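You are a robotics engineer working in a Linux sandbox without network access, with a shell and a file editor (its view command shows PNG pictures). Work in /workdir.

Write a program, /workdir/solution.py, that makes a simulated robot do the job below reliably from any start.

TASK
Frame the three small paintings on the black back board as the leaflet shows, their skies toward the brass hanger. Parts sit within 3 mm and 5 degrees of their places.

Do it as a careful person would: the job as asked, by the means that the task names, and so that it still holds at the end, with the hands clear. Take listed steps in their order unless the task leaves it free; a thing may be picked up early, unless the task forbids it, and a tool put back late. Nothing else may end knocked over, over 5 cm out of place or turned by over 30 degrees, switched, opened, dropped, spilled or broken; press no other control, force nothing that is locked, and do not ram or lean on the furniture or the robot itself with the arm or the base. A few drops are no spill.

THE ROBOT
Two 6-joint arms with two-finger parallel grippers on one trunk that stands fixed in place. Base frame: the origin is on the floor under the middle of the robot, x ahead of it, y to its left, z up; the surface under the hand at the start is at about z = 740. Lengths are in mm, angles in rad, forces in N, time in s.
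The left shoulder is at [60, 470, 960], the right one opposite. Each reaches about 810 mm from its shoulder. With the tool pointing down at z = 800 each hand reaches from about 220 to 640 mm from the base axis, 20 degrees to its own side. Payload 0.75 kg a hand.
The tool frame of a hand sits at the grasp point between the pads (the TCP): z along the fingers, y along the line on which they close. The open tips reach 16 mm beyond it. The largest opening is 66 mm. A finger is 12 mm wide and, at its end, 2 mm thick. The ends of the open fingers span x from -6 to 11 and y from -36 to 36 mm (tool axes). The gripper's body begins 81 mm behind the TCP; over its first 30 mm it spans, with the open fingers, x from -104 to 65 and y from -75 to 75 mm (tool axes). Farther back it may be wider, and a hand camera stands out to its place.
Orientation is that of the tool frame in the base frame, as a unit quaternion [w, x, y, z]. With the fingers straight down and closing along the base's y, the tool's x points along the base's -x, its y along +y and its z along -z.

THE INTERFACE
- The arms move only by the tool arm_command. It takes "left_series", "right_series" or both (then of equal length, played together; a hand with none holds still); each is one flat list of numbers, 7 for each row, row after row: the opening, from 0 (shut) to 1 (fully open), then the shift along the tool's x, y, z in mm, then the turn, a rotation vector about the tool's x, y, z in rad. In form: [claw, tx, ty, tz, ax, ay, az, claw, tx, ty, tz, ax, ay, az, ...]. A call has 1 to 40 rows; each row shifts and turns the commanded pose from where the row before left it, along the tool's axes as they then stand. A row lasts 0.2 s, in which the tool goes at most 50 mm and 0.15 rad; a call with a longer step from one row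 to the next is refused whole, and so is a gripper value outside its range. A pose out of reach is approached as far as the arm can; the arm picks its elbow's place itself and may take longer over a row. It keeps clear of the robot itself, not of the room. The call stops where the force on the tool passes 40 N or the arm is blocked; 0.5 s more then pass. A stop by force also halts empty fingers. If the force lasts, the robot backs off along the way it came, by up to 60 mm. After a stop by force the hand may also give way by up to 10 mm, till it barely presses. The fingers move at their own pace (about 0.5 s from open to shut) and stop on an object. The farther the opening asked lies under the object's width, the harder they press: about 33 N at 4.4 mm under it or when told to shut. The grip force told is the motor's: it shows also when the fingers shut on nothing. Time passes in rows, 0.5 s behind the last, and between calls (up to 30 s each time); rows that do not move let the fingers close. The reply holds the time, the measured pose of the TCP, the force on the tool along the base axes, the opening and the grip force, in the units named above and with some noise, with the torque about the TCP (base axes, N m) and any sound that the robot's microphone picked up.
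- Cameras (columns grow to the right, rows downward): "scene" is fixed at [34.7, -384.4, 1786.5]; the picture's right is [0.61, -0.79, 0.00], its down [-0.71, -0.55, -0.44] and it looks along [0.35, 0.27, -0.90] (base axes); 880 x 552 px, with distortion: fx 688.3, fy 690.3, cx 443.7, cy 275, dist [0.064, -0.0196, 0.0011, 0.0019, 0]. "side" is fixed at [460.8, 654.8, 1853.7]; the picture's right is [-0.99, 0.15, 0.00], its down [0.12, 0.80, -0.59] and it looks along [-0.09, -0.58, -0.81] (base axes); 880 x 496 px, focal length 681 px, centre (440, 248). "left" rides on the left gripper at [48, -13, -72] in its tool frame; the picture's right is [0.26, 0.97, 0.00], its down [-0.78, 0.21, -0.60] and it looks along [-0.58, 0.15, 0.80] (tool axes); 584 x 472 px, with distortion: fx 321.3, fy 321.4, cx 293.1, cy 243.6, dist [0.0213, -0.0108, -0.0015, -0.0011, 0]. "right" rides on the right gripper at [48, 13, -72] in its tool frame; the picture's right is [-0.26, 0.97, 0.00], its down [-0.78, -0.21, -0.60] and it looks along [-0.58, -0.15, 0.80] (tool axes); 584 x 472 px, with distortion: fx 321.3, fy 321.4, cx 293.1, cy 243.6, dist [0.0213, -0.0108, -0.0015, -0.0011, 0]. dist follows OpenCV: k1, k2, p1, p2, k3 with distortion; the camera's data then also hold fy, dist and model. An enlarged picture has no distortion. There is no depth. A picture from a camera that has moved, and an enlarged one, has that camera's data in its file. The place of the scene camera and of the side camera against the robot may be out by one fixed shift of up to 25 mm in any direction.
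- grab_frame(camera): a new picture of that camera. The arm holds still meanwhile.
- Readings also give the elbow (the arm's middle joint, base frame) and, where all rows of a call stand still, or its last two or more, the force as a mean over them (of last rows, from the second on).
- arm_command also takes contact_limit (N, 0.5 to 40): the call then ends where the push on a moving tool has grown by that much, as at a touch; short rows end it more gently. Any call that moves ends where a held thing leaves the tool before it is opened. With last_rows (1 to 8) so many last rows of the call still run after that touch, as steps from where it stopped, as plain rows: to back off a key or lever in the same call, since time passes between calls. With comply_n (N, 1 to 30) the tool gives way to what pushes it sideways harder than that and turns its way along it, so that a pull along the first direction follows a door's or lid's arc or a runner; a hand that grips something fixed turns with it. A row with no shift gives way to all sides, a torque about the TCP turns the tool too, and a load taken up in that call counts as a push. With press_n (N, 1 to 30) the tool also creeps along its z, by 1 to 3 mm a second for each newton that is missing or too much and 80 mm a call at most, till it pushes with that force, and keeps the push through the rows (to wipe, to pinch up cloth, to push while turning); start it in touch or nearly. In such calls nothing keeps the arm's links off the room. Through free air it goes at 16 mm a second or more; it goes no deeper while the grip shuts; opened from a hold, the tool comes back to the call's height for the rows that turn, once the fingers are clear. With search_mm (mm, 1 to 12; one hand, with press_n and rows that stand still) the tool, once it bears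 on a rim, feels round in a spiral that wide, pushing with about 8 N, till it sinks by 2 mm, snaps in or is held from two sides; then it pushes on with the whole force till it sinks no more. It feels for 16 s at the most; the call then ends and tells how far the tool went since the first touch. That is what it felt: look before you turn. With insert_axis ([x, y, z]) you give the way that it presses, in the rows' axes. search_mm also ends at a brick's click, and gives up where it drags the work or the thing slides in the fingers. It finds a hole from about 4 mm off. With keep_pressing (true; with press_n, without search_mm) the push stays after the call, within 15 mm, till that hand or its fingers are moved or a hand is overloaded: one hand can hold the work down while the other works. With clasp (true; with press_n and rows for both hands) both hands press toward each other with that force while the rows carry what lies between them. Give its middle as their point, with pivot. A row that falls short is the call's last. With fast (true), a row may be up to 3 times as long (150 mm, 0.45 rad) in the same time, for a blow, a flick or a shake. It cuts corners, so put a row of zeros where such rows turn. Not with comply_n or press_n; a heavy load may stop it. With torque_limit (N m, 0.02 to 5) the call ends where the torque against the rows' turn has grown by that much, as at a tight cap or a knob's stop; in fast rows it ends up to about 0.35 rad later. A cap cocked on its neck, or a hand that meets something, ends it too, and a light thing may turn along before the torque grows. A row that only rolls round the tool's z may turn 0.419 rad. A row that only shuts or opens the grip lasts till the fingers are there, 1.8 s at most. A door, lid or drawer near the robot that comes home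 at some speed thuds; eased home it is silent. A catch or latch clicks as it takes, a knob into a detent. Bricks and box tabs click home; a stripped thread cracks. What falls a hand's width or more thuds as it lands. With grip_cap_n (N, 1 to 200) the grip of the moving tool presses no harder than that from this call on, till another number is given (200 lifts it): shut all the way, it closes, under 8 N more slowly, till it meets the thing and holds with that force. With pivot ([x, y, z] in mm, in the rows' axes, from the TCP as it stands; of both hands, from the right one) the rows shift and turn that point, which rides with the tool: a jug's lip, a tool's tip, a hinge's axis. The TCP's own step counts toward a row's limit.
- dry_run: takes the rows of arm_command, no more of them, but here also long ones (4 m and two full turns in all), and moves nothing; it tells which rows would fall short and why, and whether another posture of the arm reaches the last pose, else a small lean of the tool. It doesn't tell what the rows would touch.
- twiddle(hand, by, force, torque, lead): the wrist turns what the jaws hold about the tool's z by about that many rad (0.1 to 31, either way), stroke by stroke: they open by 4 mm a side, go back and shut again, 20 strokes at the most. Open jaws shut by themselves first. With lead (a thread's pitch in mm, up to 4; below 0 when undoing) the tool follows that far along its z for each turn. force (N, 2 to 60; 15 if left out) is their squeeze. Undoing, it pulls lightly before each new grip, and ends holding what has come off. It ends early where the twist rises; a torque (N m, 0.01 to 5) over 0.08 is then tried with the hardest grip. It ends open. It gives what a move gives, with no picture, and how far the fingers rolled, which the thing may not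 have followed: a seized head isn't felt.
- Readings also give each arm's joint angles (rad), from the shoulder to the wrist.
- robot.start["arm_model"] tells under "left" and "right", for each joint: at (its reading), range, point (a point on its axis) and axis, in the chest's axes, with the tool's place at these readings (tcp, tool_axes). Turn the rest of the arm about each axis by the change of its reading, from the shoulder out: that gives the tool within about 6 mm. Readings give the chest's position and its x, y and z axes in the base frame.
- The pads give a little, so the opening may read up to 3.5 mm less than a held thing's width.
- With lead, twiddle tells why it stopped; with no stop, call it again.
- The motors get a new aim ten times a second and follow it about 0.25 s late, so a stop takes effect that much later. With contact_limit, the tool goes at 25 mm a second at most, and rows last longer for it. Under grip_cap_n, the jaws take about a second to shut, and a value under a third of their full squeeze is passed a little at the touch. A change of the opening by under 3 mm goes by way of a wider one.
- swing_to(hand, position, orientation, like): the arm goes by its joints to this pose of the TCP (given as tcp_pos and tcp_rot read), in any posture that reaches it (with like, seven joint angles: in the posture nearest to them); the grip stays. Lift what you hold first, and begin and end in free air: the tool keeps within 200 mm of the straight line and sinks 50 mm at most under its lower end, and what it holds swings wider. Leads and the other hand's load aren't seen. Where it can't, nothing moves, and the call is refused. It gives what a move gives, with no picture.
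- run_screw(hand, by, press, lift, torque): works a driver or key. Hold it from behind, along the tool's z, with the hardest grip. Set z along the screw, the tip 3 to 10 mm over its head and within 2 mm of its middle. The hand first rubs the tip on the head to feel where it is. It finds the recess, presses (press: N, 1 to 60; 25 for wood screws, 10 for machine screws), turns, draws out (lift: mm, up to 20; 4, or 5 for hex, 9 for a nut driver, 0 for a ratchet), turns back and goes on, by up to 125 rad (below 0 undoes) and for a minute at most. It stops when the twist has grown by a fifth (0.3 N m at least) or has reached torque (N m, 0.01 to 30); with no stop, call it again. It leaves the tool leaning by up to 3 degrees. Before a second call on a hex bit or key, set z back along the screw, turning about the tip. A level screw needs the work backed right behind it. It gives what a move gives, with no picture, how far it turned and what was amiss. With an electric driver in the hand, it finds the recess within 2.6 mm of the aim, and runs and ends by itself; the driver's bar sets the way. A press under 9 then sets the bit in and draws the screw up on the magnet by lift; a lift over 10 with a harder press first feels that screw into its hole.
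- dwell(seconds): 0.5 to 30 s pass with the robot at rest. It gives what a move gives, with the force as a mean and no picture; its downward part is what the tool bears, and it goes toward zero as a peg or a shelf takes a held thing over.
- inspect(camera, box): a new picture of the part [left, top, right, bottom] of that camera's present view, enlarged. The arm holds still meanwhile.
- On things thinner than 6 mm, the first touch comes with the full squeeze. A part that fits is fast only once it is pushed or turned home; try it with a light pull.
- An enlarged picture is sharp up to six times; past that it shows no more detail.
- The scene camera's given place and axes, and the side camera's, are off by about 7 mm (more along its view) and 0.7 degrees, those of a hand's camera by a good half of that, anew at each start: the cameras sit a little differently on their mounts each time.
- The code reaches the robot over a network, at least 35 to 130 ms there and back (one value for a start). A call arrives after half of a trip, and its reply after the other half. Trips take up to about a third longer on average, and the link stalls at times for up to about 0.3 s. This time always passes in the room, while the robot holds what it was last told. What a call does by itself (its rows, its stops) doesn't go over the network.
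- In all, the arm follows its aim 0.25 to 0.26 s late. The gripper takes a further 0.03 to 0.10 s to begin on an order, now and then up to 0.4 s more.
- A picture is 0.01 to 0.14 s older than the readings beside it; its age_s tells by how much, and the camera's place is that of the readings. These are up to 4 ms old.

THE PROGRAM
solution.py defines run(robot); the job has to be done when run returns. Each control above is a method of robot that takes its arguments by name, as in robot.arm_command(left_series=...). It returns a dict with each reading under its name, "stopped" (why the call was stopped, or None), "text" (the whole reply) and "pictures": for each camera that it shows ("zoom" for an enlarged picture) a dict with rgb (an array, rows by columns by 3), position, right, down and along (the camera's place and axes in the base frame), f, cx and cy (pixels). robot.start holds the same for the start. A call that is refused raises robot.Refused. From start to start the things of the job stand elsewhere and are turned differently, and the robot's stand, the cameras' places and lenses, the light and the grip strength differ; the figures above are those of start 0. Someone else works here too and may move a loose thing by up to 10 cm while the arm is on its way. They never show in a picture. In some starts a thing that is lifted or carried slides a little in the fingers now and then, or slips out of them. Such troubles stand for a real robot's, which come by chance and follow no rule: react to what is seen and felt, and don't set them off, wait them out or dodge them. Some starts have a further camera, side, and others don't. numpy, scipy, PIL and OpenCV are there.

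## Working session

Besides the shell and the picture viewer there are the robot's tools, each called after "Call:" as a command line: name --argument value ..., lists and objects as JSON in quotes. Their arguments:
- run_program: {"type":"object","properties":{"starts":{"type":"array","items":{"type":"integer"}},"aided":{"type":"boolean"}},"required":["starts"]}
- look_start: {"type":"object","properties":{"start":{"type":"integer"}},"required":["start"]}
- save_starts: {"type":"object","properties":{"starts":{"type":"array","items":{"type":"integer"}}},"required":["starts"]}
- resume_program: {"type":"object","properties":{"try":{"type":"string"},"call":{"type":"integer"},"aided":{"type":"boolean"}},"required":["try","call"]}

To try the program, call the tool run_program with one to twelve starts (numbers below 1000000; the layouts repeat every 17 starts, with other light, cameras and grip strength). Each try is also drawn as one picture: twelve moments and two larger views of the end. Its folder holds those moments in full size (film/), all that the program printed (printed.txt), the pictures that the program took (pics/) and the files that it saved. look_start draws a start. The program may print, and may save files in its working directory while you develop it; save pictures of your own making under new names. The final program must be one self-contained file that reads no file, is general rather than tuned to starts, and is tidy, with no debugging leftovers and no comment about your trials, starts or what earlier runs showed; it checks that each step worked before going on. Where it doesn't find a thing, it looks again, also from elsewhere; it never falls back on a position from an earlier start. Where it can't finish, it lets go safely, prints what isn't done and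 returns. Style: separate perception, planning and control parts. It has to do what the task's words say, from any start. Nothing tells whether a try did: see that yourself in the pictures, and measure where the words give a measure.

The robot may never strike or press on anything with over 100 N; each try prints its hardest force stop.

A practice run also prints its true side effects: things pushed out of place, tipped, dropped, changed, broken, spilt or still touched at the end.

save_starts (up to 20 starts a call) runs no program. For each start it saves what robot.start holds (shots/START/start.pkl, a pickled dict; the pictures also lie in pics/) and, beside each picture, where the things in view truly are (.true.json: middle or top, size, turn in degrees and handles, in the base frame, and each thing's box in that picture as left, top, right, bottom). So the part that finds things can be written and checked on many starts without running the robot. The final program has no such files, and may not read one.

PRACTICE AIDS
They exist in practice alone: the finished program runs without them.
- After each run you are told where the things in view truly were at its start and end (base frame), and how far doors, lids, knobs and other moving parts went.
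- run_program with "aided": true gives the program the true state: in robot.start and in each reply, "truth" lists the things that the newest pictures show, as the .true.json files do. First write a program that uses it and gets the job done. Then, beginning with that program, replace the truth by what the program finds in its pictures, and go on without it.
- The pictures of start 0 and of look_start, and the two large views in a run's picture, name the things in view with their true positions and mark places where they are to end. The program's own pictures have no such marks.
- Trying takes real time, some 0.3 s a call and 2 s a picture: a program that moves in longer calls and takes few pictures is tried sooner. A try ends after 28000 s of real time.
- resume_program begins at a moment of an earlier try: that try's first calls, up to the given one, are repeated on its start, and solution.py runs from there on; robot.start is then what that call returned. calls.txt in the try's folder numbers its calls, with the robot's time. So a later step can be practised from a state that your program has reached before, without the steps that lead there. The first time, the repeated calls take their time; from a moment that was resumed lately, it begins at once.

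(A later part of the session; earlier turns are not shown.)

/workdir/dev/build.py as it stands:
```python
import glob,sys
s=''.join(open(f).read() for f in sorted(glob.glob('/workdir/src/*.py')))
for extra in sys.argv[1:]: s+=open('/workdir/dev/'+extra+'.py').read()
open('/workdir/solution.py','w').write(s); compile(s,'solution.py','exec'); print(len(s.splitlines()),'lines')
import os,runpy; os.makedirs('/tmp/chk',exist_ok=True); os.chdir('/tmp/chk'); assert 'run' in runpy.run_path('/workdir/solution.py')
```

Call:
run_program --starts '[80,86,87]' --aided true

```text
start 80: the program ran to its end; ended at 753 s after 483 calls; force stops 0; side effects: none; picture: runs/039_start80/film.png
truly, at the start (base frame, mm): back board middle [466.0, 15.0, 750.0], turned 5.0 degrees; forest painting middle [608.0, 204.0, 749.0], turned 105.0 degrees; lake painting middle [407.0, 195.0, 749.0], turned 77.0 degrees; field painting middle [519.0, 321.0, 749.0], turned -151.0 degrees; long frame moulding middle [277.0, -11.0, 751.0], turned -89.0 degrees; long frame moulding middle [489.0, -388.0, 751.0], turned -10.0 degrees; short frame moulding middle [317.0, -274.0, 751.0], turned 89.0 degrees; short frame moulding middle [446.0, -177.0, 751.0], turned 27.0 degrees; leaflet middle [761.0, -138.0, 873.0], turned -85.0 degrees
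truly, at the end (base frame, mm): back board middle [436.0, 5.0, 750.0], turned 41.0 degrees; forest painting middle [392.0, -52.0, 760.0], turned 41.0 degrees; lake painting middle [445.0, -5.0, 760.0], turned 41.0 degrees; field painting middle [497.0, 41.0, 760.0], turned 41.0 degrees; long frame moulding middle [493.0, -60.0, 762.0], turned 41.0 degrees; long frame moulding middle [396.0, 50.0, 762.0], turned -139.0 degrees; short frame moulding middle [536.0, 75.0, 762.0], turned 131.0 degrees; short frame moulding middle [353.0, -85.0, 762.0], turned -49.0 degrees; grooved ledge middle [335.0, -715.0, 748.0], turned -88.0 degrees; square collar middle [425.0, -650.0, 753.0], turned -97.0 degrees; square collar middle [425.0, -715.0, 753.0], turned -83.0 degrees; easel post middle [525.0, -675.0, 851.0], turned -90.0 degrees; easel post middle [525.0, -745.0, 851.0], turned -90.0 degrees
[176] Setback: the forest painting is not where it was seen.
[483] The triptych is framed.

start 86: the program ran to its end; ended at 971 s after 585 calls; force stops 0; side effects: none; picture: runs/039_start86/film.png
truly, at the start (base frame, mm): back board middle [498.0, -74.0, 750.0], turned -5.0 degrees; forest painting middle [579.0, 124.0, 749.0], turned -86.0 degrees; lake painting middle [332.0, 124.0, 749.0], turned 72.0 degrees; field painting middle [575.0, 284.0, 749.0], turned 54.0 degrees; long frame moulding middle [298.0, -64.0, 751.0], turned -99.0 degrees; long frame moulding middle [585.0, -449.0, 751.0], turned 2.0 degrees; short frame moulding middle [442.0, -237.0, 751.0], turned 17.0 degrees; short frame moulding middle [368.0, -341.0, 751.0], turned -10.0 degrees
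truly, at the end (base frame, mm): back board middle [439.0, -205.0, 750.0], turned -14.0 degrees; forest painting middle [368.0, -201.0, 760.0], turned -14.0 degrees; lake painting middle [436.0, -218.0, 760.0], turned -14.0 degrees; field painting middle [503.0, -235.0, 760.0], turned -14.0 degrees; long frame moulding middle [418.0, -289.0, 762.0], turned -14.0 degrees; long frame moulding middle [453.0, -147.0, 762.0], turned 166.0 degrees; short frame moulding middle [554.0, -247.0, 762.0], turned 76.0 degrees; short frame moulding middle [318.0, -189.0, 762.0], turned -104.0 degrees; grooved ledge middle [385.0, -765.0, 748.0], turned -88.0 degrees; square collar middle [475.0, -700.0, 753.0], turned -97.0 degrees; square collar middle [475.0, -765.0, 753.0], turned -83.0 degrees
[463] Setback: the short moulding is not where it was seen.
[585] The triptych is framed.

start 87: the program ran to its end; ended at 725 s after 500 calls; force stops 0; side effects: none; picture: runs/039_start87/film.png
truly, at the start (base frame, mm): back board middle [448.0, -130.0, 750.0], turned -90.0 degrees; forest painting middle [434.0, 77.0, 749.0], turned -90.0 degrees; lake painting middle [282.0, 50.0, 749.0], turned -44.0 degrees; field painting middle [356.0, 188.0, 749.0], turned 23.0 degrees; long frame moulding middle [260.0, -175.0, 751.0], turned -100.0 degrees; long frame moulding middle [403.0, -514.0, 751.0], turned -167.0 degrees; short frame moulding middle [589.0, -121.0, 751.0], turned 101.0 degrees; short frame moulding middle [501.0, -426.0, 751.0], turned -5.0 degrees; leaflet middle [754.0, -213.0, 873.0], turned -95.0 degrees
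truly, at the end (base frame, mm): back board middle [448.0, -129.0, 750.0], turned -90.0 degrees; forest painting middle [436.0, -60.0, 760.0], turned -90.0 degrees; lake painting middle [435.0, -129.0, 760.0], turned -90.0 degrees; field painting middle [435.0, -200.0, 760.0], turned -90.0 degrees; long frame moulding middle [509.0, -129.0, 762.0], turned 90.0 degrees; long frame moulding middle [362.0, -130.0, 762.0], turned -90.0 degrees; short frame moulding middle [436.0, -7.0, 762.0], turned 180.0 degrees; short frame moulding middle [436.0, -251.0, 762.0], turned 0.0 degrees; grooved ledge middle [335.0, -815.0, 748.0], turned -88.0 degrees; square collar middle [425.0, -750.0, 753.0], turned -97.0 degrees; square collar middle [425.0, -815.0, 753.0], turned -83.0 degrees; easel post middle [525.0, -775.0, 851.0], turned -90.0 degrees; easel post middle [525.0, -845.0, 851.0], turned -90.0 degrees
[133] Setback: the fingers did not close on the field painting.
[500] The triptych is framed.
```

```bash
cd /workdir; cat src/00_head.py src/15_things.py src/40_world.py src/45_eyes.py
```

```text
"""Frame the triptych: three paintings onto the back board, then the long and the short mouldings.

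Sections: geometry and shapes, kinematics, perception, planning, control, the job.
Lengths are in mm and angles in rad. Poses are 4 x 4 matrices in the base frame unless named otherwise.
"""
import itertools

import cv2
import numpy as np
from scipy.fft import irfft2, next_fast_len, rfft2
from scipy.ndimage import gaussian_filter1d, maximum_filter1d
from scipy.optimize import linprog
from scipy.spatial.transform import Rotation

deg = np.radians


# ======================================================================================================
# Geometry
# ======================================================================================================

def rot(axis, angle):
    """The rotation about an axis, for one angle or an array of them."""
    c, s = np.cos(angle), np.sin(angle)
    i, j = {"x": (1, 2), "y": (2, 0), "z": (0, 1)}[axis]
    matrix = np.tile(np.eye(3), (*np.shape(angle), 1, 1))
    matrix[..., i, i], matrix[..., i, j], matrix[..., j, i], matrix[..., j, j] = c, -s, s, c
    return matrix


def pose(position=(0, 0, 0), rotation=np.eye(3)):
    matrix = np.tile(np.eye(4), (*np.shape(position)[:-1], 1, 1))
    matrix[..., :3, 3], matrix[..., :3, :3] = position, rotation
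    return matrix


def flat_pose(x, y, z, yaw):
    return pose(np.stack(np.broadcast_arrays(x, y, z), -1), rot("z", yaw))


def inverse(matrix):
    back = np.swapaxes(matrix[..., :3, :3], -1, -2)
    return pose(-(back @ matrix[..., :3, 3:])[..., 0], back)


def apply(matrix, points):
    """Points carried by a pose. With many poses, the points form a list and each pose carries all of them."""
    shift = matrix[:3, 3] if matrix.ndim == 2 else matrix[..., None, :3, 3]
    return np.asarray(points, float) @ np.swapaxes(matrix[..., :3, :3], -1, -2) + shift


def yaw_of(matrix):
    return np.arctan2(matrix[..., 1, 0] - matrix[..., 0, 1], matrix[..., 0, 0] + matrix[..., 1, 1])


def wrap(angle):
    return (angle + np.pi) % (2 * np.pi) - np.pi


def nudged(matrix, step):
    """The pose moved by step = (shift, rotation vector), both along its own axes."""
    return matrix @ pose(step[:3], Rotation.from_rotvec(step[3:]).as_matrix())


def difference(start, end):
    """The step that nudges start into end."""
    relative = inverse(start) @ end
    return np.r_[relative[:3, 3], Rotation.from_matrix(relative[:3, :3]).as_rotvec()]


def adjoint(matrix):
    """Turns a step along a pose's own axes into the same motion along the axes in which the pose is given."""
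    turn = matrix[:3, :3]
    return np.block([[turn, np.cross(matrix[:3, 3], turn.T).T], [np.zeros((3, 3)), turn]])


def spread(shift, turn):
    """A covariance of steps from their standard deviations in mm and degrees."""
    return np.diag(np.r_[np.ones(3) * shift, deg(np.ones(3) * turn)] ** 2)


def flattened(matrix, z):
    return flat_pose(matrix[0, 3], matrix[1, 3], z, yaw_of(matrix))


def raised(matrix, height):
    return pose((0, 0, height)) @ matrix


def rectangle(x0, x1, y0, y1):
    return np.array([(x0, y0), (x1, y0), (x1, y1), (x0, y1)], float)


def box_distance(points, half):
    """How far points lie outside a rectangle around the origin of their frame."""
    return np.linalg.norm(np.maximum(np.abs(points[..., :2]) - half, 0), axis=-1)


def ring(outline, z):
    return np.c_[outline, np.full(len(outline), float(z))]


# ======================================================================================================
# Shapes of the things and of the fingers
# ======================================================================================================

TABLE = 740.0
TABLE_COLOUR = (150, 152, 152)
SLAB = 11.0
BLOCK_TOP = 18.3
PIN_TOP = 21.0
FINGER_TIP = 15.6
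FULL_OPENING = 66.0


class Kind:
    """A kind of thing, lying one way up. Its frame sits under its middle, with x along its length."""

    def __init__(self, name, solids, half, height):
        self.name, self.solids, self.half, self.height = name, solids, np.array(half, float), height
        self.bounds = np.abs(np.concatenate([solid.corners for solid in solids])[:, :2]).max(0)
        self.upright, self.rolled = self, []


def painting(name, side, borders, colours):
    """A painting with its sky toward +x; the colours are those of its bands between the borders."""
    foot, canvas = rectangle(-48, 48, -27, 27), rectangle(-47.85, 47.85, -26.85, 26.85)

    def paint(points):
        return np.array(colours, float)[np.searchsorted(borders, points[:, 0])]

    return Kind(name, [Solid([ring(foot, 0), ring(canvas, 18)], colours[0], side, paint)], (48, 27), 18.0)


def moulding(name, half):
    """A mitred moulding with its gold lip toward +y.

    After a fall it may lie on its outer side, its inner side or its face. Each of these rolled kinds comes
    a quarter turn nearer to upright when it is tipped toward its +y.
    """
    def mitred(y0, y1):
        return np.array([(y0 + 11 - half, y0), (half - 11 - y0, y0), (half - 11 - y1, y1), (y1 + 11 - half, y1)])

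    def lying(frame, half_width, height):
        pieces = ((mitred(-10.96, 10.96), (0, 19), (115, 85, 75), (50, 35, 28)),
                  (mitred(6.12, 10.38), (19, 20.6), (240, 205, 105), (150, 110, 35)))
        return Kind(name, [Solid([apply(frame, ring(outline, z)) for z in levels], top, side)
                           for outline, levels, top, side in pieces], (half, half_width), height)

    kind = lying(np.eye(4), 11, 20.6)
    kind.rolled = [lying(pose((0, 9.5, 11), rot("x", deg(90))), 9.5, 22),
                   lying(pose((0, 9.5, 11), rot("x", deg(90)) @ rot("z", np.pi)), 9.5, 22),
                   lying(pose((0, -0.9, 20), rot("x", deg(5.3)) @ rot("y", np.pi)), 11, 21)]
    for rolled in kind.rolled:
        rolled.upright = kind
    return kind


def back_board():
    """The board with its hanger toward +y, three blocks and eight pins."""
    slab, hanger = rectangle(-132.9, 132.9, -83.9, 83.9), rectangle(-14, 14, 83.9, 110)
    solids = [Solid([ring(slab, 1.5), ring(slab, SLAB)], (70, 68, 68), (30, 30, 30), faint=(0,)),
              Solid([ring(hanger, 2.8), ring(hanger, 5.9)], (190, 145, 50))]
    for x in (-70, 0, 70):
        foot, top = rectangle(x - 19.65, x + 19.65, -40.7, 40.7), rectangle(x - 17.85, x + 17.85, -38.9, 38.9)
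        solids.append(Solid([ring(foot, SLAB), ring(foot, 15.6), ring(top, BLOCK_TOP)],
                            (235, 190, 135), (150, 110, 70), faint=(0,)))
    angles = np.arange(10) * np.pi / 5
    circle = np.c_[np.cos(angles), np.sin(angles)]
    for place, signs in itertools.product(((85, 73), (122, 42)), itertools.product((-1, 1), repeat=2)):
        centre = np.multiply(place, signs)
        solids.append(Solid([ring(centre + radius * circle, z) for radius, z in ((3, SLAB), (3, 19), (2, PIN_TOP))],
                            (215, 170, 120), (190, 145, 100), faint=(0,)))
    return Kind("back board", solids, (133, 84), PIN_TOP)


def fingers(opening):
    """The two finger wedges in the tool's frame, then two rough solids for what the fingers' roots hide."""
    dark, solids = (35, 35, 33), []
    tip, root = rectangle(-2.35, 7.6, 0, 1.78), rectangle(-20.25, 17.78, 4.91, 24.03)
    for sign in (1, -1):
        solids.append(Solid([ring((outline + (0, opening / 2)) * (1, sign), z)
                             for outline, z in ((tip, FINGER_TIP), (root, -35))], dark, dark))
    x, z = np.array([(18, -33), (24.5, -38), (27.5, -46), (26, -55), (22, -75), (-26, -75), (-27, -50), (-19.5, -33)]).T
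    for sign in (1, -1):
        solids.append(Solid([np.c_[x, np.full(len(x), sign * (opening / 2 + y)), z] for y in (5, 26)],
                            dark, dark, faint=(0, 1)))
    return solids


BOARD = back_board()
FOREST = painting("forest painting", (27, 56, 32), (12, 18, 34),
                  ((80, 148, 88), (90, 120, 135), (170, 202, 205), (150, 195, 230)))
LAKE = painting("lake painting", (23, 43, 79), (1, 18), ((100, 158, 228), (115, 132, 195), (190, 220, 250)))
FIELD = painting("field painting", (106, 86, 23), (7, 14), ((250, 220, 73), (120, 130, 160), (243, 230, 180)))
LONG = moulding("long moulding", 131.8)
SHORT = moulding("short moulding", 82.9)
PAINTINGS = (FOREST, LAKE, FIELD)

# The leaflet's steps: each lists its parts with their places in the board's frame.
STEPS = (
    [(kind, flat_pose(x, 0, SLAB, deg(90))) for kind, x in zip(PAINTINGS, (-70, 0, 70))],
    [(LONG, flat_pose(0, -73, SLAB, 0)), (LONG, flat_pose(0, 73, SLAB, deg(180)))],
    [(SHORT, flat_pose(-122, 0, SLAB, deg(-90))), (SHORT, flat_pose(122, 0, SLAB, deg(90)))],
)

CAMERA_MOUNT = {
    "left": pose((48.2, -12.7, -73.2), Rotation.from_rotvec([-0.5441, -0.4186, 1.2652]).as_matrix()),
    "right": pose((48.4, 12.9, -72.9), Rotation.from_rotvec([-0.4477, -0.5830, 1.7601]).as_matrix()),
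}


# ======================================================================================================
# Perception: the belief about arms, cameras and things
# ======================================================================================================

FIXED_CAMERAS = ("scene", "side")
JOINT_ERROR = np.array([0.02, 0.015, 0.015, 0.045, 0.025, 0.07])
WOBBLE = spread(0.5, 0.12)
LIES_FLAT = spread((1.5, 1.5, 0.15), (0.05, 0.05, 1.5))
SETTLED_IN_HAND = spread((0.5, 0.5, 1), (2, 0.5, 0.5))
SLID_IN_HAND = spread((6, 0.7, 4), (1.5, 4, 1))
MOVED_FLAT = spread((60, 60, 0.15), (0.05, 0.05, 30))
MOVED_ANYHOW = spread((60, 60, 15), (15, 15, 30))


def corners_of(kind, z=0.0):
    return ring(rectangle(-kind.half[0], kind.half[0], -kind.half[1], kind.half[1]), z)


class Thing:
    """A thing is lost, lies loose, is held by a hand, or sits at a place on the board."""

    def __init__(self, kind):
        self.kind, self.known, self.holder, self.place = kind, False, None, None
        self.seen_before = False

    @property
    def loose(self):
        return self.known and self.holder is None and self.place is None


class World:
    """A Kalman filter over the arms' joint errors, the cameras' true places and the things' poses.

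    Each entry has six numbers. The wobble is what an arm's joint errors leave unexplained near its present
    posture. A held thing's pose is kept in the frame of that hand's camera.
    """

    def __init__(self):
        self.board = Thing(BOARD)
        self.parts = [Thing(kind) for step in STEPS for kind, _ in step]
        self.things = [self.board] + self.parts
        keys = self.things + list(itertools.product(("joints", "wobble"), SIDES)) + list(SIDES + FIXED_CAMERAS)
        self.rows = {key: slice(6 * i, 6 * i + 6) for i, key in enumerate(keys)}
        self.value = {key: np.eye(4) for key in keys}
        self.covariance = np.eye(6 * len(keys))
        self.read_joints, self.opening = {}, {}
        for side in SIDES:
            self.reset(("joints", side), np.zeros(6), np.diag(JOINT_ERROR ** 2))
            self.reset(("wobble", side), np.eye(4), WOBBLE)
            self.reset(side, CAMERA_MOUNT[side], spread(3.5, 0.3))
        for name in FIXED_CAMERAS:
            self.reset(name, np.eye(4), spread(16, 0.7))

    @property
    def lost(self):
        return [thing for thing in self.things if not thing.known]

    @property
    def seated(self):
        return [part for part in self.parts if part.place is not None]

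    def reset(self, key, value, covariance):
        rows = self.rows[key]
        self.covariance[rows], self.covariance[:, rows] = 0, 0
        self.value[key], self.covariance[rows, rows] = value, covariance

    def loosen(self, key, covariance):
        self.covariance[self.rows[key], self.rows[key]] += covariance

    def note_reading(self, side, joints, opening):
        """Take in an arm's reading; its wobble is forgotten as it moves."""
        key = ("wobble", side)
        kept = np.exp(-np.abs(joints - self.read_joints.get(side, joints)).max() / 0.2)
        self.covariance[self.rows[key]] *= kept
        self.covariance[:, self.rows[key]] *= kept
        self.loosen(key, (1 - kept ** 2) * WOBBLE)
        self.value[key] = nudged(np.eye(4), kept * difference(np.eye(4), self.value[key]))
        self.read_joints[side], self.opening[side] = joints, opening

    def tool(self, side):
        return forward(side, self.read_joints[side] + self.value["joints", side]) @ self.value["wobble", side]

    def joints_to_read(self, side, tool):
        """What an arm's joints read when its tool truly is at a pose."""
        return joints_for(side, tool @ inverse(self.value["wobble", side])) - self.value["joints", side]

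    def camera(self, picture):
        return (self.tool(picture.name) if picture.name in SIDES else picture.told) @ self.value[picture.name]

    def in_hand(self, thing):
        return self.value[thing.holder] @ self.value[thing]

    def pose_of(self, thing):
        if thing.holder:
            return self.tool(thing.holder) @ self.in_hand(thing)
        return self.value[thing] if thing.place is None else self.value[self.board] @ thing.place

    def misfit(self, part, place):
        """How far a part's corners lie from where they belong, at the most."""
        corners, at = corners_of(part.kind), inverse(self.pose_of(self.board) @ place) @ self.pose_of(part)
        return np.linalg.norm(apply(at, corners) - corners, axis=1).max()

    def perched(self, part):
        """Whether a loose part rests on something other than the table."""
        return part.loose and apply(self.pose_of(part), corners_of(part.kind))[:, 2].max() > TABLE + 6

    def heights(self, points, but):
        """The height of whatever lies at these points, leaving out one thing."""
        bodies = [Body(thing.kind.solids, FROM_ABOVE @ self.pose_of(thing))
                  for thing in self.things if thing.known and not thing.holder and thing is not but]
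        rays = apply(FROM_ABOVE, points.reshape(-1, 3))
        return np.maximum(FROM_ABOVE[2, 3] - cast_rays(bodies, rays / rays[:, 2:])[0], TABLE).reshape(points.shape[:-1])

    def resting(self, part, guess, eye):
        """How a part rests on the other things if, from the eye, it seems to lie on the table at the guess."""
        half, sight, at = part.kind.half - 2, eye - guess[:3, 3], guess
        foot = plane_points(np.eye(4), *(np.linspace(-h, h, int(h / 2)) for h in half)).reshape(-1, 3)
        for _ in range(3):
            under = self.heights(apply(flattened(at, TABLE), foot), part) - TABLE
            *slope, height = linprog((0, 0, 1), -np.c_[foot[:, :2], np.ones(len(foot))], -under,
                                     bounds=((-0.5, 0.5), (-0.4, 0.4), (0, None))).x
            at = pose(sight * height / sight[2]) @ guess @ pose(rotation=rot("y", -slope[0]) @ rot("x", slope[1]))
        return at

    def lay(self, thing, at, covariance):
        thing.known, thing.seen_before, thing.holder, thing.place = True, True, None, None
        self.reset(thing, at, covariance)

    def hold(self, thing, side, in_hand, covariance):
        thing.known, thing.holder, thing.place = True, side, None
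        self.reset(thing, inverse(self.value[side]) @ in_hand, covariance)

    def expect(self, picture, thing):
        """The thing's pose in the picture's camera, and how a step of that pose follows from the entries."""
        name, camera = picture.name, self.camera(picture)
        at = inverse(camera) @ self.pose_of(thing)
        slope = np.zeros((6, len(self.covariance)))
        slope[:, self.rows[thing]] = np.eye(6)
        if thing.holder != name:
            slope[:, self.rows[name]] = -adjoint(inverse(at))
            if name in SIDES:
                by_tool = -adjoint(inverse(self.value[name] @ at))
                slope[:, self.rows["wobble", name]] = by_tool
                slope[:, self.rows["joints", name]] = by_tool @ tool_jacobian(
                    name, self.read_joints[name] + self.value["joints", name])
        return at, slope

    def doubt(self, picture, thing):
        slope = self.expect(picture, thing)[1]
        return slope @ self.covariance @ slope.T

    def surprise(self, picture, thing, fit):
        """The squared number of standard deviations between a fit and what was expected."""
        miss = difference(self.expect(picture, thing)[0], fit.at)
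        return miss @ np.linalg.solve(np.eye(6) + fit.trust @ self.doubt(picture, thing), fit.trust @ miss)

    def absorb(self, expectation, fit):
        """Update all entries by a fit; the expectation is a function that gives a pose and its slope."""
        before, change = dict(self.value), np.zeros(len(self.covariance))
        for _ in range(3):
            at, slope = expectation()
            shared = self.covariance @ slope.T
            gain = shared @ np.linalg.inv(np.eye(6) + fit.trust @ slope @ shared)
            change = gain @ (fit.trust @ (difference(at, fit.at) + slope @ change) + fit.pull)
            for key, rows in self.rows.items():
                old = before[key]
                self.value[key] = old + change[rows] if old.ndim == 1 else nudged(old, change[rows])
        self.covariance -= gain @ fit.trust @ shared.T
        self.covariance = (self.covariance + self.covariance.T) / 2


# ======================================================================================================
# Perception: looking at the things
# ======================================================================================================

WORK_AREA = (212, 830, -760, 540)
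SEATED_WITHIN = 1.3
BOARD_WIDTHS = (spread(0.7, 0.5), spread((7, 7, 0.7), (0.5, 0.5, 4)))
PART_WIDTHS = (spread(0.7, 0.5), spread((7, 7, 2), (2, 2, 4)))
GRIP_WIDTHS = (spread(0.3, 0.3), spread((5, 1, 3), (1, 5, 1)), spread((14, 1.5, 7), (2, 12, 2)))
ROUGH_SHAPE = spread((0.3, 0.3, 1), (4, 1.5, 0.1))


def area_around(point, half):
    return point[0] - half, point[0] + half, point[1] - half, point[1] + half


class Eyes:
    """Takes pictures, fits the things' shapes to them and passes what it finds on to the world."""

    def __init__(self, robot, world):
        self.robot, self.world = robot, world
        self.gains = {name: np.ones(3) for name in SIDES + FIXED_CAMERAS}
        self.fixed = [name for name in FIXED_CAMERAS if name in robot.start["pictures"]]
        self.tool_in_camera, self.hints = {}, []
        for side in SIDES:
            picture = self.prepare(Picture(side, robot.start["pictures"][side]))
            self.tool_in_camera[side] = inverse(picture.told) @ forward(side, world.read_joints[side])
            self.calibrate(picture)

    def take(self, name):
        """A new picture. That of a hand also tells where the arm has come to rest since its last reading."""
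        world, picture = self.world, Picture(name, self.robot.grab_frame(camera=name)["pictures"][name])
        if name in SIDES:
            tool = picture.told @ self.tool_in_camera[name]
            world.note_reading(name, sharpened(name, world.read_joints[name], tool), world.opening[name])
        return self.prepare(picture)

    def prepare(self, picture):
        gains = table_gains(picture, self.world.camera(picture), list(self.bodies(picture).values()))
        if gains is not None:
            self.gains[picture.name] = gains
        picture.balance(self.gains[picture.name])
        return picture

    def zoom(self, picture, points):
        """An enlarged picture of some points given in the camera's frame."""
        pixels = picture.distort(picture.project(points))
        size = np.array([picture.width, picture.height])
        half = size * min(max((np.ptp(pixels, axis=0) / size).max(), 1 / 6), 1) / 2
        middle = np.clip((pixels.min(0) + pixels.max(0)) / 2, half, size - half)
        box = [float(value) for value in np.r_[np.ceil(middle - half), np.floor(middle + half)]]
        zoom = Picture(picture.name, self.robot.inspect(camera=picture.name, box=box)["pictures"]["zoom"])
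        zoom.balance(self.gains[picture.name])
        return zoom

    def close_up(self, picture, kind, at, margin):
        """A picture fit for measuring a kind at a pose: a fixed camera's is enlarged, a hand's is good as it is."""
        if picture.name in SIDES:
            return picture
        x, y = kind.bounds + margin
        return self.zoom(picture, apply(at, ring(rectangle(-x, x, -y, y), 10)))

    def bodies(self, picture):
        """All known things in the camera's frame, and the fingers of the hand that bears the camera."""
        world, back = self.world, inverse(self.world.camera(picture))
        bodies = {thing: Body(thing.kind.solids, back @ world.pose_of(thing), thing.holder is not None)
                  for thing in world.things if thing.known}
        if picture.name in SIDES:
            bodies[picture.name] = Body(fingers(world.opening[picture.name]), inverse(world.value[picture.name]), True)
        return bodies

    def load_of(self, thing):
        return self.world.seated if thing is self.world.board else []

    def others(self, picture, thing):
        return [body for key, body in self.bodies(picture).items() if key not in [thing] + self.load_of(thing)]

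    def fit(self, picture, thing, kind, at, covariance):
        """Fit a thing, with what sits on it, from a starting pose. The fit also gets a likeness and a share in view."""
        own = [Body(kind.solids, at)] + [Body(part.kind.solids, at @ part.place) for part in self.load_of(thing)]
        everything = own + self.others(picture, thing)
        fit = fit_bodies(picture, everything, list(range(len(own))), at, covariance)
        fit.kind, (fit.likeness, fit.in_view) = kind, likeness(picture, everything, 0, kind)
        if kind is not kind.upright:
            fit.weaken(ROUGH_SHAPE)
        return fit

    def accept(self, picture, thing, fit):
        """Take in a fit. If it is too surprising, the thing rather than the camera is held to have moved."""
        world = self.world
        for movement in (SETTLED_IN_HAND, SLID_IN_HAND, MOVED_ANYHOW) if thing.holder else (MOVED_FLAT, MOVED_ANYHOW):
            if world.surprise(picture, thing, fit) > 36:
                world.loosen(thing, movement)
        world.absorb(lambda: world.expect(picture, thing), fit)

    def best_fit(self, picture, thing, at, covariances):
        """Fit with wider and wider covariances till the edges agree. Returns the best fit, or None if all are poor."""
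        fits = []
        for covariance in covariances:
            fits.append(self.fit(picture, thing, thing.kind, at, covariance))
            if fits[-1].support > 0.7 and fits[-1].weakest > 0.6:
                break
        fit = max(fits, key=lambda fit: fit.support + 0.3 * fit.weakest - 0.04 * fits.index(fit))
        least = 0.5 if fit.likeness < 0.55 else 0.35 if thing.loose and thing is not self.world.board else 0
        return fit if fit.support > 0.6 and fit.count > 12 and fit.weakest > least else None

    def track(self, picture, thing, widths=None):
        """Refine a thing's pose where it is expected. Returns whether the picture shows it there."""
        at, doubt = self.world.expect(picture, thing)[0], self.world.doubt(picture, thing)
        widths = widths or (BOARD_WIDTHS if thing is self.world.board else PART_WIDTHS)
        fit = self.best_fit(picture, thing, at, [2 * doubt + width for width in widths])
        if fit:
            self.accept(picture, thing, fit)
        return fit is not None

    def in_view(self, picture, thing):
        """The share of a thing that the picture should show."""
        bodies = self.bodies(picture)
        return likeness(picture, list(bodies.values()), list(bodies).index(thing), thing.kind)[1]

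    def identify(self, picture, thing, at, tilts):
        """The best fit near a pose, either way round, or None if it does not convince.

        The tilts, in degrees, tell how far the pose may be off. A thing seen before may have rolled over since.
        A fit that only nearly convinces is kept as a hint of where to look more closely.
        """
        def both_ways(kind, start):
            covariance = spread((5, 5, 8), (*tilts, 2.5))
            return [self.fit(picture, thing, kind, start @ flat_pose(0, 0, 0, flip), covariance) for flip in (0, np.pi)]

        def best_of(fits):
            return max(fits, key=lambda fit: merit(picture, fit))

        upright = thing.kind.upright
        fit = best_of(both_ways(upright, at))
        if thing.seen_before and not (fit.support > 0.9 and fit.weakest > 0.8 and fit.likeness > 0.75):
            fit = best_of([fit] + [other for kind in upright.rolled for other in both_ways(kind, at)])
            fit = best_of([fit] + both_ways(fit.kind, fit.at))
        found = self.world.camera(picture) @ fit.at
        if self.is_double(thing, found):
            return None
        if convinces(fit):
            return fit
        if fit.support > 0.7 and fit.count > 20:
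            self.hints.append(found[:2, 3])
        return None

    def find(self, picture, thing, area=WORK_AREA):
        """Search a picture for a thing, which may lie on the table or rest on others. Returns whether it is found."""
        world, camera, upright = self.world, self.world.camera(picture), thing.kind.upright
        load = [(part.kind, part.place) for part in self.load_of(thing)]
        guesses = [guess for guess in candidates(picture, camera, upright, load, area, self.others(picture, thing))
                   if not self.is_double(thing, guess)]
        for guess in guesses[:6]:
            rest = guess if thing is world.board else world.resting(thing, guess, camera[:3, 3])
            close = self.close_up(picture, upright, inverse(camera) @ rest, 25)
            flat = self.identify(close, thing, inverse(camera) @ guess, (2, 2) if close.name in SIDES else (0.8, 0.8))
            perched = rest[2, 3] > TABLE + 1 and self.identify(close, thing, inverse(camera) @ rest, (12, 3))
            fit = max(filter(None, (flat, perched)), key=lambda fit: merit(close, fit), default=None)
            if fit:
                thing.kind, found = fit.kind, camera @ fit.at
                if fit is perched:
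                    world.lay(thing, found, spread((30, 30, 6), (12, 4, 10)))
                elif not thing.known or abs(wrap(yaw_of(found) - yaw_of(world.pose_of(thing)))) > deg(20):
                    world.lay(thing, flattened(found, TABLE), MOVED_FLAT)
                self.accept(close, thing, fit)
                return True
        return False

    def is_double(self, thing, guess):
        """Whether a guess for a moulding lies along another moulding that is known already."""
        for other in self.world.parts:
            if other.known and other is not thing and {thing.kind.upright, other.kind.upright} <= {LONG, SHORT}:
                relative = inverse(self.world.pose_of(other)) @ guess
                if abs(relative[1, 0]) < 0.2 and box_distance(relative[:3, 3], other.kind.half) < 4:
                    return True
        return False

    def check_seat(self, picture, part):
        """Measure a part against its place. If it does not sit there, it counts as loose from now on."""
        world = self.world
        wanted = world.expect(picture, world.board)[0] @ part.place
        fit = self.best_fit(picture, part, wanted, (spread((1, 1, 1.5), (1, 0.7, 0.5)), spread(4, (8, 4, 3))))
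        if fit and fit.apparent_shift(wanted) < SEATED_WITHIN:
            return True
        world.lay(part, world.pose_of(part), spread(4, (8, 4, 3)))
        if fit:
            self.accept(picture, part, fit)
        return False

    def review(self, picture):
        """Check all things in a picture that should show them, and search it for those that are lost."""
        world, self.hints = self.world, []
        for thing in [thing for thing in world.things if thing.loose]:
            close = self.close_up(picture, thing.kind, world.expect(picture, thing)[0], 25)
            thing.known = self.track(close, thing)
            if thing is world.board and thing.known:
                for part in world.seated:
                    self.check_seat(close, part)
        self.seek(picture)

    def seek(self, picture, area=WORK_AREA):
        """Search for all lost things; each one that is found makes the search for the others easier."""
        while any([self.find(picture, thing, area) for thing in self.world.lost]):
            pass

    def calibrate(self, picture):
        """Find where a hand's camera truly sits from the outline of the fingers in its picture."""
        world, side = self.world, picture.name
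        solids, at = fingers(world.opening[side]), inverse(world.value[side])
        edges = EdgeSamples(picture, [Body(solids, at)], [0], 1.0)
        inward = cast_rays([Body(solids, at)], picture.rays(edges.pixels + edges.normal))[1][:, 0] == 0
        outward, wedge = edges.normal * np.where(inward, -1, 1)[:, None], edges.solid < 2
        shift = np.zeros(3)
        for step, gap in ((2.0, 6), (0.7, 2.5)):
            shifts = shift + step * np.array(list(itertools.product(range(-6, 7), repeat=3)))
            pixels = picture.project(apply(at, edges.local[wedge] + shifts[:, None]))
            outer, inner = (picture.sample(pixels + sign * gap * outward[wedge]).mean(-1) for sign in (1, -1))
            contrast = np.tanh(3 * (outer - inner) / (outer + inner + 10)) * picture.contains(pixels, gap)
            shift = shifts[contrast.sum(1).argmax()]
        at = at @ pose(shift)
        fit = fit_bodies(picture, [Body(solids[:2], at), Body(solids[2:], at)], [0], at, spread(1.0, 0.3))
        fit.weaken(spread(0.5, 0.5))

        def expectation():
            slope = np.zeros((6, len(world.covariance)))
            slope[:, world.rows[side]] = -adjoint(world.value[side])
            return inverse(world.value[side]), slope

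        if fit.support > 0.6:
            world.absorb(expectation, fit)
        return fit.support > 0.6
```

```bash
cd /workdir; python3 dev/build.py; wc -l solution.py; awk 'length>120' solution.py | wc -l; grep -n -i -E "debug|truth|open\(|pickle|imwrite|start [0-9]|trial|TODO" solution.py; cp solution.py dev/final_v2.py; cat src/60_control.py src/70_job.py
```

```text
2158 lines
2158 solution.py
0


# ======================================================================================================
# Control
# ======================================================================================================

SAG = np.array([0.0, 0.011, -0.006, 0.0, 0.004, 0.0])
PLAY = np.array([0.004, 0.015, 0.007, 0.005, 0.005, 0.005])
STIFFNESS = np.array([185e3, 185e3, 185e3, 30e3, 30e3, 10e3])
LEVER = np.array([500.0, 500, 300, 200, 200, 100])
ROW_STEP = np.repeat((27.0, 0.08, 0.13), (3, 3, 6))
DAMPING = 0.15
LIGHT_LAG, FIRM_LAG = 8.0, 14.0


class Trouble(Exception):
    """A step did not go as planned; the things have to be looked at again."""


class Arm:
    """Moves one arm to true poses. Each joint trails its aim by a play that friction causes; the aim leads by it.

    The lag is how far a slow descent has fallen behind its aim: the arm is soft, so a touch shows as lag.
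    What friction adds to the lag is forgiven once the tool sinks freely.
    """

    def __init__(self, robot, world, side):
        self.robot, self.world, self.side = robot, world, side
        self.claw, self.lag = 1.0, 0.0
        self.take_in(robot.start)
        self.aim = self.joints - SAG

    @property
    def tool(self):
        return self.world.tool(self.side)

    @property
    def joints(self):
        return self.world.read_joints[self.side]

    @property
    def opening(self):
        return self.world.opening[self.side]

    def take_in(self, reading):
        self.world.note_reading(self.side, joints_in(reading, self.side), reading[self.side + "_gripper_width"])

    def send(self, aims):
        """Command a series of joint aims. A stop raises Trouble."""
        path = [self.aim]
        for aim in aims:
            step = np.r_[difference(forward(self.side, path[-1]), forward(self.side, aim)), aim - path[-1]]
            path += list(np.linspace(path[-1], aim, int(np.abs(step / ROW_STEP).max()) + 2)[1:])
        for first in range(0, len(path) - 1, 40):
            piece = path[first:first + 41]
            tools = [forward(self.side, joints) for joints in piece]
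            rows = np.ravel([[self.claw, *difference(a, b)] for a, b in zip(tools, tools[1:])])
            reply = self.robot.arm_command(**{self.side + "_series": rows.tolist()})
            self.take_in(reply)
            self.aim = self.joints if reply["stopped"] else piece[-1]
            if reply["stopped"]:
                raise Trouble(f"the {self.side} arm was stopped: {reply['stopped']}")

    def follow(self, tools, free=True):
        """Go through true tool poses. A long move in free air also shows where the aim stands."""
        start = last = self.joints
        lead, aims = np.clip(self.aim + SAG - start, -PLAY, PLAY), []
        for goal in self.world.joints_to_read(self.side, np.asarray(tools)):
            moving = np.abs(goal - last) * LEVER > 0.3
            lead, last = np.where(moving, np.copysign(PLAY, goal - last), lead), np.where(moving, goal, last)
            aims.append(last - SAG + lead)
        self.lag = 0.0
        self.send(aims)
        if free:
            miss, slack = self.joints - last, np.where(np.abs(last - start) > 0.05, 0.0, PLAY)
            self.aim = self.aim + 0.7 * (miss - np.clip(miss, -slack, slack))

    def travel(self, tool):
        self.follow(path_between(self.side, self.tool, tool))

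    def rise(self, height, pace=22.0):
        goal = within_reach(self.side, raised(self.tool, height), REACH + 6)
        self.follow(path_between(self.side, self.tool, goal, pace))

    def nudge(self, shift, turn):
        """Move the aim by a small shift and turn along the base's axes; a stretched arm rather tilts its hand."""
        back, weights = self.tool[:3, :3].T, np.repeat((3.0, 100.0), 3)
        slope = tool_jacobian(self.side, self.joints + self.world.value["joints", self.side])
        step = np.linalg.lstsq(np.r_[weights[:, None] * slope, np.diag(DAMPING * LEVER)],
                               np.r_[weights * np.r_[back @ shift, back @ turn], np.zeros(6)], rcond=None)[0]
        self.send([self.aim + step / 2, self.aim + step])

    def creep(self, goal, held=np.eye(4), tolerance=1.0, reach=40.0, steps=30, lag=FIRM_LAG):
        """Bring a frame that rides with the tool down to a goal in small steps, mending its sideways miss on the way.

        Turns are weighed by how far they move a point at the reach. The descent ends early at the given lag.
        """
        for _ in range(steps):
            at = self.tool @ held
            shift, turn = goal[:3, 3] - at[:3, 3], goal[:3, :3] @ difference(at, goal)[3:]
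            turn *= reach * np.abs(turn) > tolerance * np.array([2.0, 2.0, 1.0])
            sideways = np.hypot(*shift[:2])
            aligned = sideways < tolerance and not turn[2]
            if shift[2] > -1 or aligned and self.lag > lag - 0.5:
                break
            drop = np.clip(min(0.5 - shift[2], lag - self.lag), 0, 2.5 if aligned else 1.0)
            self.nudge(np.r_[shift[:2] * min(0.7, 1.5 / sideways), -drop], np.clip(0.8 * turn, -0.02, 0.02))
            sunk = at[2, 3] - (self.tool @ held)[2, 3]
            self.lag = max(self.lag + drop - sunk - max(sunk - 0.5, 0), 0)

    def push(self, force):
        """Lead the joints so far that the tool bears down with about this force."""
        down = self.tool[:3, :3].T @ (0, 0, -force)
        extra = tool_jacobian(self.side, self.joints)[:3].T @ down / STIFFNESS
        lead = np.clip(self.aim + SAG - self.joints, -PLAY, PLAY)
        self.send([self.joints - SAG + np.where(np.abs(extra) > 0.3 * PLAY, np.copysign(PLAY, extra), lead) + extra])

    def relax(self):
        """Take back any push: aim where the arm is."""
        self.send([self.joints - SAG])

    def set_opening(self, opening):
        """Choose the opening that the next move brings with it."""
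        self.claw = float(np.clip(opening / FULL_OPENING, 0, 1))

    def grip(self, opening):
        self.set_opening(opening)
        self.send([self.aim] * 2)

    def swing(self, joints):
        """Go by the joints to a posture in free air."""
        count = int(np.ceil(np.abs(joints - self.joints).max() / 0.06)) + 1
        self.send(self.aim + eased(count)[:, None] * (joints - SAG - self.aim))


# ======================================================================================================
# The job
# ======================================================================================================

PARKED = np.array([-1.05, -0.43, 1.99, 0.0, 1.58, 0.0])
CARRY_HEIGHT = 55.0
IN_HAND = spread((0.6, 1.0, 0.6), (1.0, 0.4, 1.0))
SEARCH_POINTS = [(x, y) for y in (250, 0, -250, -500) for x in (340, 560)]
FEELING_OFFSETS = ((0, 0), (2, 0), (-2, 0), (0, 1.5), (0, -1.5))
MOST_SETBACKS = 24
MOST_STEPS = 80


class Job:
    def __init__(self, robot):
        self.robot, self.world = robot, World()
        self.arms = {side: Arm(robot, self.world, side) for side in SIDES}
        self.eyes = Eyes(robot, self.world)
        self.planner, self.move, self.calibrated, self.setbacks = None, None, set(), 0
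        self.survey_due, self.search_due, self.handled = True, True, False

    # ----- moving about -----

    def go(self, side, tool):
        """Travel above the things: first up if need be, then by a clear route."""
        arm = self.arms[side]
        if arm.tool[2, 3] < TABLE + 100:
            arm.rise(TABLE + 115 - arm.tool[2, 3])
        arm.follow((self.planner.route if self.planner else path_between)(side, arm.tool, tool))

    def park(self, side):
        arm = self.arms[side]
        if np.abs(arm.joints - PARKED).max() > 0.1:
            if arm.tool[2, 3] < TABLE + 200:
                self.go(side, gaze(side, (min(arm.tool[0, 3], 450), arm.tool[1, 3]), 340))
            arm.set_opening(FULL_OPENING)
            arm.swing(PARKED)

    def make_room_for(self, side):
        self.park(SIDES[1 - SIDES.index(side)])

    # ----- looking -----

    def survey(self):
        """With the arms out of the way, check all things in the fixed cameras and look for those that are lost."""
        world, eyes = self.world, self.eyes
        for side in SIDES:
            self.park(side)
        picture = eyes.take("scene")
        eyes.review(picture)
        for name in eyes.fixed[1:]:
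            if world.lost:
                eyes.seek(eyes.take(name))
        if self.planner is None:
            known = [(thing.kind, world.pose_of(thing)) for thing in world.things if thing.known]
            if not known:
                raise Trouble("nothing was found on the table")
            self.planner = Planner(world, TableMap(picture, world.camera(picture), known))
        self.planner.blocked.clear()
        self.survey_due, self.search_due, self.handled = False, True, False

    def search(self):
        """Look for lost things with the hands' cameras: where a picture gave a hint of one, and all over the table."""
        eyes, points, visited = self.eyes, list(SEARCH_POINTS), []
        while self.world.lost and (points or eyes.hints) and len(visited) < 2 * len(SEARCH_POINTS):
            point = np.array((eyes.hints or points).pop(0))
            side = nearer_side(pose((*point, 0)))
            view = self.planner.view_of(side, point)
            if view is not None and all(np.linalg.norm(point - other) > 40 for other in visited):
                visited.append(point)
                self.make_room_for(side)
                self.go(side, view)
                eyes.seek(eyes.take(side), area_around(point, 180))
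        self.search_due = False

    def calibrate(self, side):
        """Learn an arm's joint errors from a few looks at the board and its surroundings."""
        world, eyes = self.world, self.eyes
        middle = world.pose_of(world.board)[:3, 3]
        self.make_room_for(side)
        for look, view in enumerate(((330, -0.2, 0), (270, -0.1, 0.5), (270, -0.3, -0.5))):
            self.arms[side].travel(gaze(side, middle, *view))
            picture = eyes.take(side)
            eyes.calibrate(picture)
            tracked = look > 0 and eyes.track(picture, world.board)
            if not tracked and not eyes.find(picture, world.board, area_around(middle, 140)):
                raise Trouble("the board is not where it was seen")
            self.track_others(picture, world.board)
        self.calibrated.add(side)

    def track_others(self, picture, but):
        for thing in self.world.things:
            if thing.loose and thing is not but and self.eyes.in_view(picture, thing) > 0.8:
                self.eyes.track(picture, thing, [spread(0.7, 0.5)])

    def look_at(self, side, thing, needed=True):
        """Refine a thing's pose from the hand. Raises Trouble if it has moved by much, or is needed and not seen."""
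        before, picture = self.world.pose_of(thing), self.eyes.take(side)
        if not self.eyes.track(picture, thing) and needed:
            thing.known = thing is self.world.board
            raise Trouble(f"the {thing.kind.name} is not where it was seen")
        step = difference(before, self.world.pose_of(thing))
        if np.linalg.norm(step[:3]) > 20 or np.linalg.norm(step[3:]) > deg(10):
            raise Trouble(f"the {thing.kind.name} has moved")
        return picture

    def check_grip(self, part, picture):
        if not self.eyes.track(picture, part, GRIP_WIDTHS):
            raise Trouble(f"the {part.kind.name} is not in the hand as it was")

    def sits(self, move):
        """Look from above whether a part sits at its place."""
        world, arm = self.world, self.arms[move.side]
        arm.set_opening(FULL_OPENING)
        view = within_reach(move.side, raised(world.pose_of(world.board) @ move.place @ move.grasp, 90))
        if distance_between(arm.tool, view) < 30:
            arm.travel(view)
        else:
            self.go(move.side, view)
        move.thing.place = move.place
        return self.eyes.check_seat(self.look_at(move.side, world.board, needed=False), move.thing)

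    # ----- handling -----

    def opening_for(self, move):
        return self.planner.opening_around(move.thing, move.width)

    def reach_for(self, move):
        """Bring the open fingers down around a thing, looking at it on the way."""
        world, arm, thing = self.world, self.arms[move.side], move.thing
        arm.set_opening(FULL_OPENING)
        self.go(move.side, within_reach(move.side, raised(world.pose_of(thing) @ move.grasp, 120)))
        self.track_others(self.look_at(move.side, thing), thing)
        arm.travel(raised(world.pose_of(thing) @ move.grasp, 40))
        self.look_at(move.side, thing)
        arm.set_opening(self.opening_for(move))
        grasp, self.handled = world.pose_of(thing) @ self.planner.squeezed_in(thing, move.grasp[None])[0][0], True
        arm.travel(raised(grasp, 24))
        arm.creep(raised(grasp, 1), tolerance=2.0)
        if arm.tool[2, 3] > grasp[2, 3] + 5:
            raise Trouble(f"the fingers did not get down around the {thing.kind.name}")

    def close_on(self, move):
        arm = self.arms[move.side]
        arm.grip(0)
        if not -4 < arm.opening - move.width < 2:
            raise Trouble(f"the fingers did not close on the {move.thing.kind.name}")

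    def take(self, move):
        world, arm, part = self.world, self.arms[move.side], move.thing
        self.reach_for(move)
        self.close_on(move)
        held = inverse(arm.tool) @ world.pose_of(part)
        square = Rotation.from_rotvec(np.cross(held[:3, 1], (0, np.sign(held[1, 1]), 0))).as_matrix()
        world.hold(part, move.side, pose(held[:3, 3] * (1, 0, 1), square @ held[:3, :3]), IN_HAND)
        if not move.tip:
            self.check_grip(part, self.eyes.take(move.side))

    def tool_for(self, part, at):
        return within_reach(part.holder, at @ inverse(self.world.in_hand(part)), REACH + 6)

    def carry(self, part, at):
        """Lift a held part and bring it, level, over a pose."""
        arm = self.arms[part.holder]
        arm.travel(self.tool_for(part, flattened(self.world.pose_of(part), TABLE + CARRY_HEIGHT)))
        goal = self.tool_for(part, flattened(at, TABLE + CARRY_HEIGHT))
        load = apply(self.world.in_hand(part), outline_of(part.kind))
        arm.follow(self.planner.route(part.holder, arm.tool, goal, load))

    def let_go(self, move):
        world, arm = self.world, self.arms[move.side]
        arm.relax()
        world.lay(move.thing, world.pose_of(move.thing), spread(1.5, 1.5))
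        arm.grip(self.opening_for(move))
        arm.rise(30, pace=2.5)

    def lower(self, move, goal):
        """Lower a held part the last of its way to the table."""
        world, part = self.world, move.thing
        self.arms[move.side].creep(goal, world.in_hand(part), 5.0, 200)
        if world.pose_of(part)[2, 3] > goal[2, 3] + 8 and len(self.planner.blocked) < 3:
            self.planner.blocked.append((part.kind, move.spot))
            raise Trouble(f"something lies where the {part.kind.name} was to be laid")

    def lay_down(self, move):
        world, arm, part = self.world, self.arms[move.side], move.thing
        self.carry(part, move.spot)
        self.eyes.track(self.eyes.take(move.side), part, GRIP_WIDTHS)
        for height in (35, 14):
            arm.travel(self.tool_for(part, raised(move.spot, height)))
        self.lower(move, raised(move.spot, -1))
        self.let_go(move)
        world.lay(part, flattened(world.pose_of(part), TABLE), LIES_FLAT)

    def tip_over(self, move):
        """Tip a held moulding over its edge till it falls on by itself, and draw the fingers out."""
        world, arm, part = self.world, self.arms[move.side], move.thing
        self.carry(part, move.spot)
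        arm.follow([self.tool_for(part, raised(move.spot @ tipped(part.kind, share), CARRY_HEIGHT - 35 * share))
                    for share in eased(18)])
        self.lower(move, move.spot @ tipped(part.kind, 1))
        world.lay(part, move.spot, MOVED_FLAT)
        part.known, self.survey_due = False, True
        arm.grip(move.width + 6)
        arm.follow([arm.tool @ pose((0, 0, -50 * share)) for share in eased(14)])

    def insert(self, move):
        """Lower a held part over its block or pins, feeling about if it lands on them.

        A short moulding comes down a little outside its place, till its ends are between the long ones' mitres.
        """
        world, arm, part = self.world, self.arms[move.side], move.thing
        is_painting = part.kind in PAINTINGS
        rim, reach = (BLOCK_TOP if is_painting else PIN_TOP) - SLAB, 85 if part.kind is LONG else 45

        def place_at(x, y, height):
            return world.pose_of(world.board) @ move.place @ pose((x, y, height))

        def look(needed=False):
            self.check_grip(part, self.look_at(move.side, world.board, needed))

        def height():
            return apply(inverse(place_at(0, 0, 0)) @ world.pose_of(part), corners_of(part.kind))[:, 2].max()

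        view, outside = place_at(0, 0 if is_painting else 36, 70), -4 if part.kind is SHORT else 0
        self.carry(part, view)
        for _ in range(3):
            arm.travel(self.tool_for(part, view))
            look(needed=True)
            arm.travel(self.tool_for(part, place_at(0, outside, 35)))
            arm.travel(self.tool_for(part, place_at(0, outside, rim + 16)))
            look()
            arm.creep(place_at(0, outside, rim + 6), world.in_hand(part), 1.2, reach)
            look()
            if height() > rim + 14:
                raise Trouble(f"something is in the way of the {part.kind.name}")
            for x, y in FEELING_OFFSETS:
                arm.creep(place_at(x, y, 0), world.in_hand(part), 0.9, reach, 10 if x or y else 24, LIGHT_LAG)
                if height() < rim - 2:
                    break
            arm.push(4)
            look()
            if height() < rim - 2 and world.misfit(part, move.place) < 10:
                return
            arm.rise(30)
            world.loosen(part, SLID_IN_HAND / 4)
        raise Trouble(f"the {part.kind.name} does not go into its place")

    def fit_in(self, move):
        if self.world.misfit(move.thing, move.place) < 12 and self.sits(move):
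            return
        self.take(move)
        self.insert(move)
        self.let_go(move)
        if not self.sits(move):
            raise Trouble(f"the {move.thing.kind.name} does not sit at its place")

    def slide(self, move, grasp):
        """Move the hand as if it slid a thing over the table to its spot."""
        start = self.world.pose_of(move.thing)
        count = int((distance_between(start, move.spot) + 150 * abs(turn_between(start, move.spot))) / 10) + 2
        self.arms[move.side].follow([blend(start, move.spot, share) @ grasp for share in eased(count)], free=False)
        self.arms[move.side].relax()

    def drag_board(self, move):
        world, arm, board = self.world, self.arms[move.side], self.world.board
        self.reach_for(move)
        arm.push(1.5)
        self.close_on(move)
        grasp = inverse(world.pose_of(board)) @ arm.tool
        self.slide(move, grasp)
        world.lay(board, flattened(arm.tool @ inverse(grasp), TABLE), LIES_FLAT + spread((2.5, 2.5, 0), (0, 0, 2.5)))
        arm.grip(self.opening_for(move))
        arm.rise(100)
        self.look_at(move.side, board)

    def pull(self, move):
        """Draw a part over the table with the shut fingers pressed on its top."""
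        world, arm, part = self.world, self.arms[move.side], move.thing
        arm.set_opening(FULL_OPENING)
        self.go(move.side, within_reach(move.side, world.pose_of(part) @ move.grasp @ pose((0, 0, -130))))
        self.look_at(move.side, part)
        arm.set_opening(0)
        touch = world.pose_of(part) @ move.grasp
        arm.travel(within_reach(move.side, raised(touch, 45), REACH))
        arm.travel(raised(touch, 8))
        arm.creep(raised(touch, -6), tolerance=4.0, reach=0, lag=LIGHT_LAG)
        self.slide(move, raised(move.grasp, -8))
        arm.rise(60)
        part.known, self.survey_due = False, True

    # ----- the course of the job -----

    def do(self, move):
        self.make_room_for(move.side)
        if move.thing is self.world.board:
            self.drag_board(move)
        elif move.width == 0:
            self.pull(move)
        elif move.tip:
            self.take(move)
            self.tip_over(move)
        elif move.place is None:
            self.take(move)
            self.lay_down(move)
        else:
            self.fit_in(move)

    def free_hands(self):
        """After a setback: lay down what is still held, and take the fingers off what they touch."""
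        world, move = self.world, self.move
        arm, thing = self.arms[move.side], move.thing
        if thing.holder and arm.opening > move.width - 8:
            move = self.planner.lay_aside(thing, world.pose_of(world.board), DEAD_END)
            self.lay_down(move or Move(0, thing, thing.holder, None, self.move.width,
                                       spot=flattened(world.pose_of(thing), TABLE)))
        elif thing.holder:
            world.lay(thing, flattened(world.pose_of(thing), TABLE), LIES_FLAT)
            thing.known = False
        elif move.width and arm.opening > move.width - 8:
            arm.grip(max(self.opening_for(move), min(arm.opening + 6, FULL_OPENING)))
        self.move = None

    def step(self):
        """Do the next thing that is due. Returns False once nothing more can be done."""
        world = self.world
        if self.move:
            self.free_hands()
        elif self.survey_due or self.handled and not self.planner.open_places():
            self.survey()
        elif world.board.known and len(self.calibrated) < len(SIDES):
            self.calibrate(next(side for side in SIDES if side not in self.calibrated))
        elif world.lost and self.search_due:
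            self.search()
        else:
            self.move = self.planner.next_move() if world.board.known and self.planner.open_places() else None
            if not self.move:
                self.survey_due = self.handled
                return self.survey_due
            self.do(self.move)
            self.move = None
        return True

    def attempt(self, action):
        """Run an action. After a setback the things are looked at again, and the grasp that failed is distrusted."""
        try:
            return action()
        except (Trouble, ValueError, self.robot.Refused) as trouble:
            print(f"Setback: {trouble}.")
            self.setbacks, self.survey_due = self.setbacks + 1, True
            if self.move:
                self.planner.failures.append(self.move)
            return True

    def run(self):
        for _ in range(MOST_STEPS):
            if self.setbacks >= MOST_SETBACKS or not self.attempt(self.step):
                break
        for _ in range(4):
            if self.move:
                self.attempt(self.free_hands)
        for side in SIDES:
            self.attempt(lambda: self.park(side))
        missing = [part.kind.name + ("" if part.known else " (not found)") for part in self.world.parts
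                   if part.place is None]
        print("Not done, these parts are not in place: " + ", ".join(missing) if missing else "The triptych is framed.")


def run(robot):
    Job(robot).run()
```

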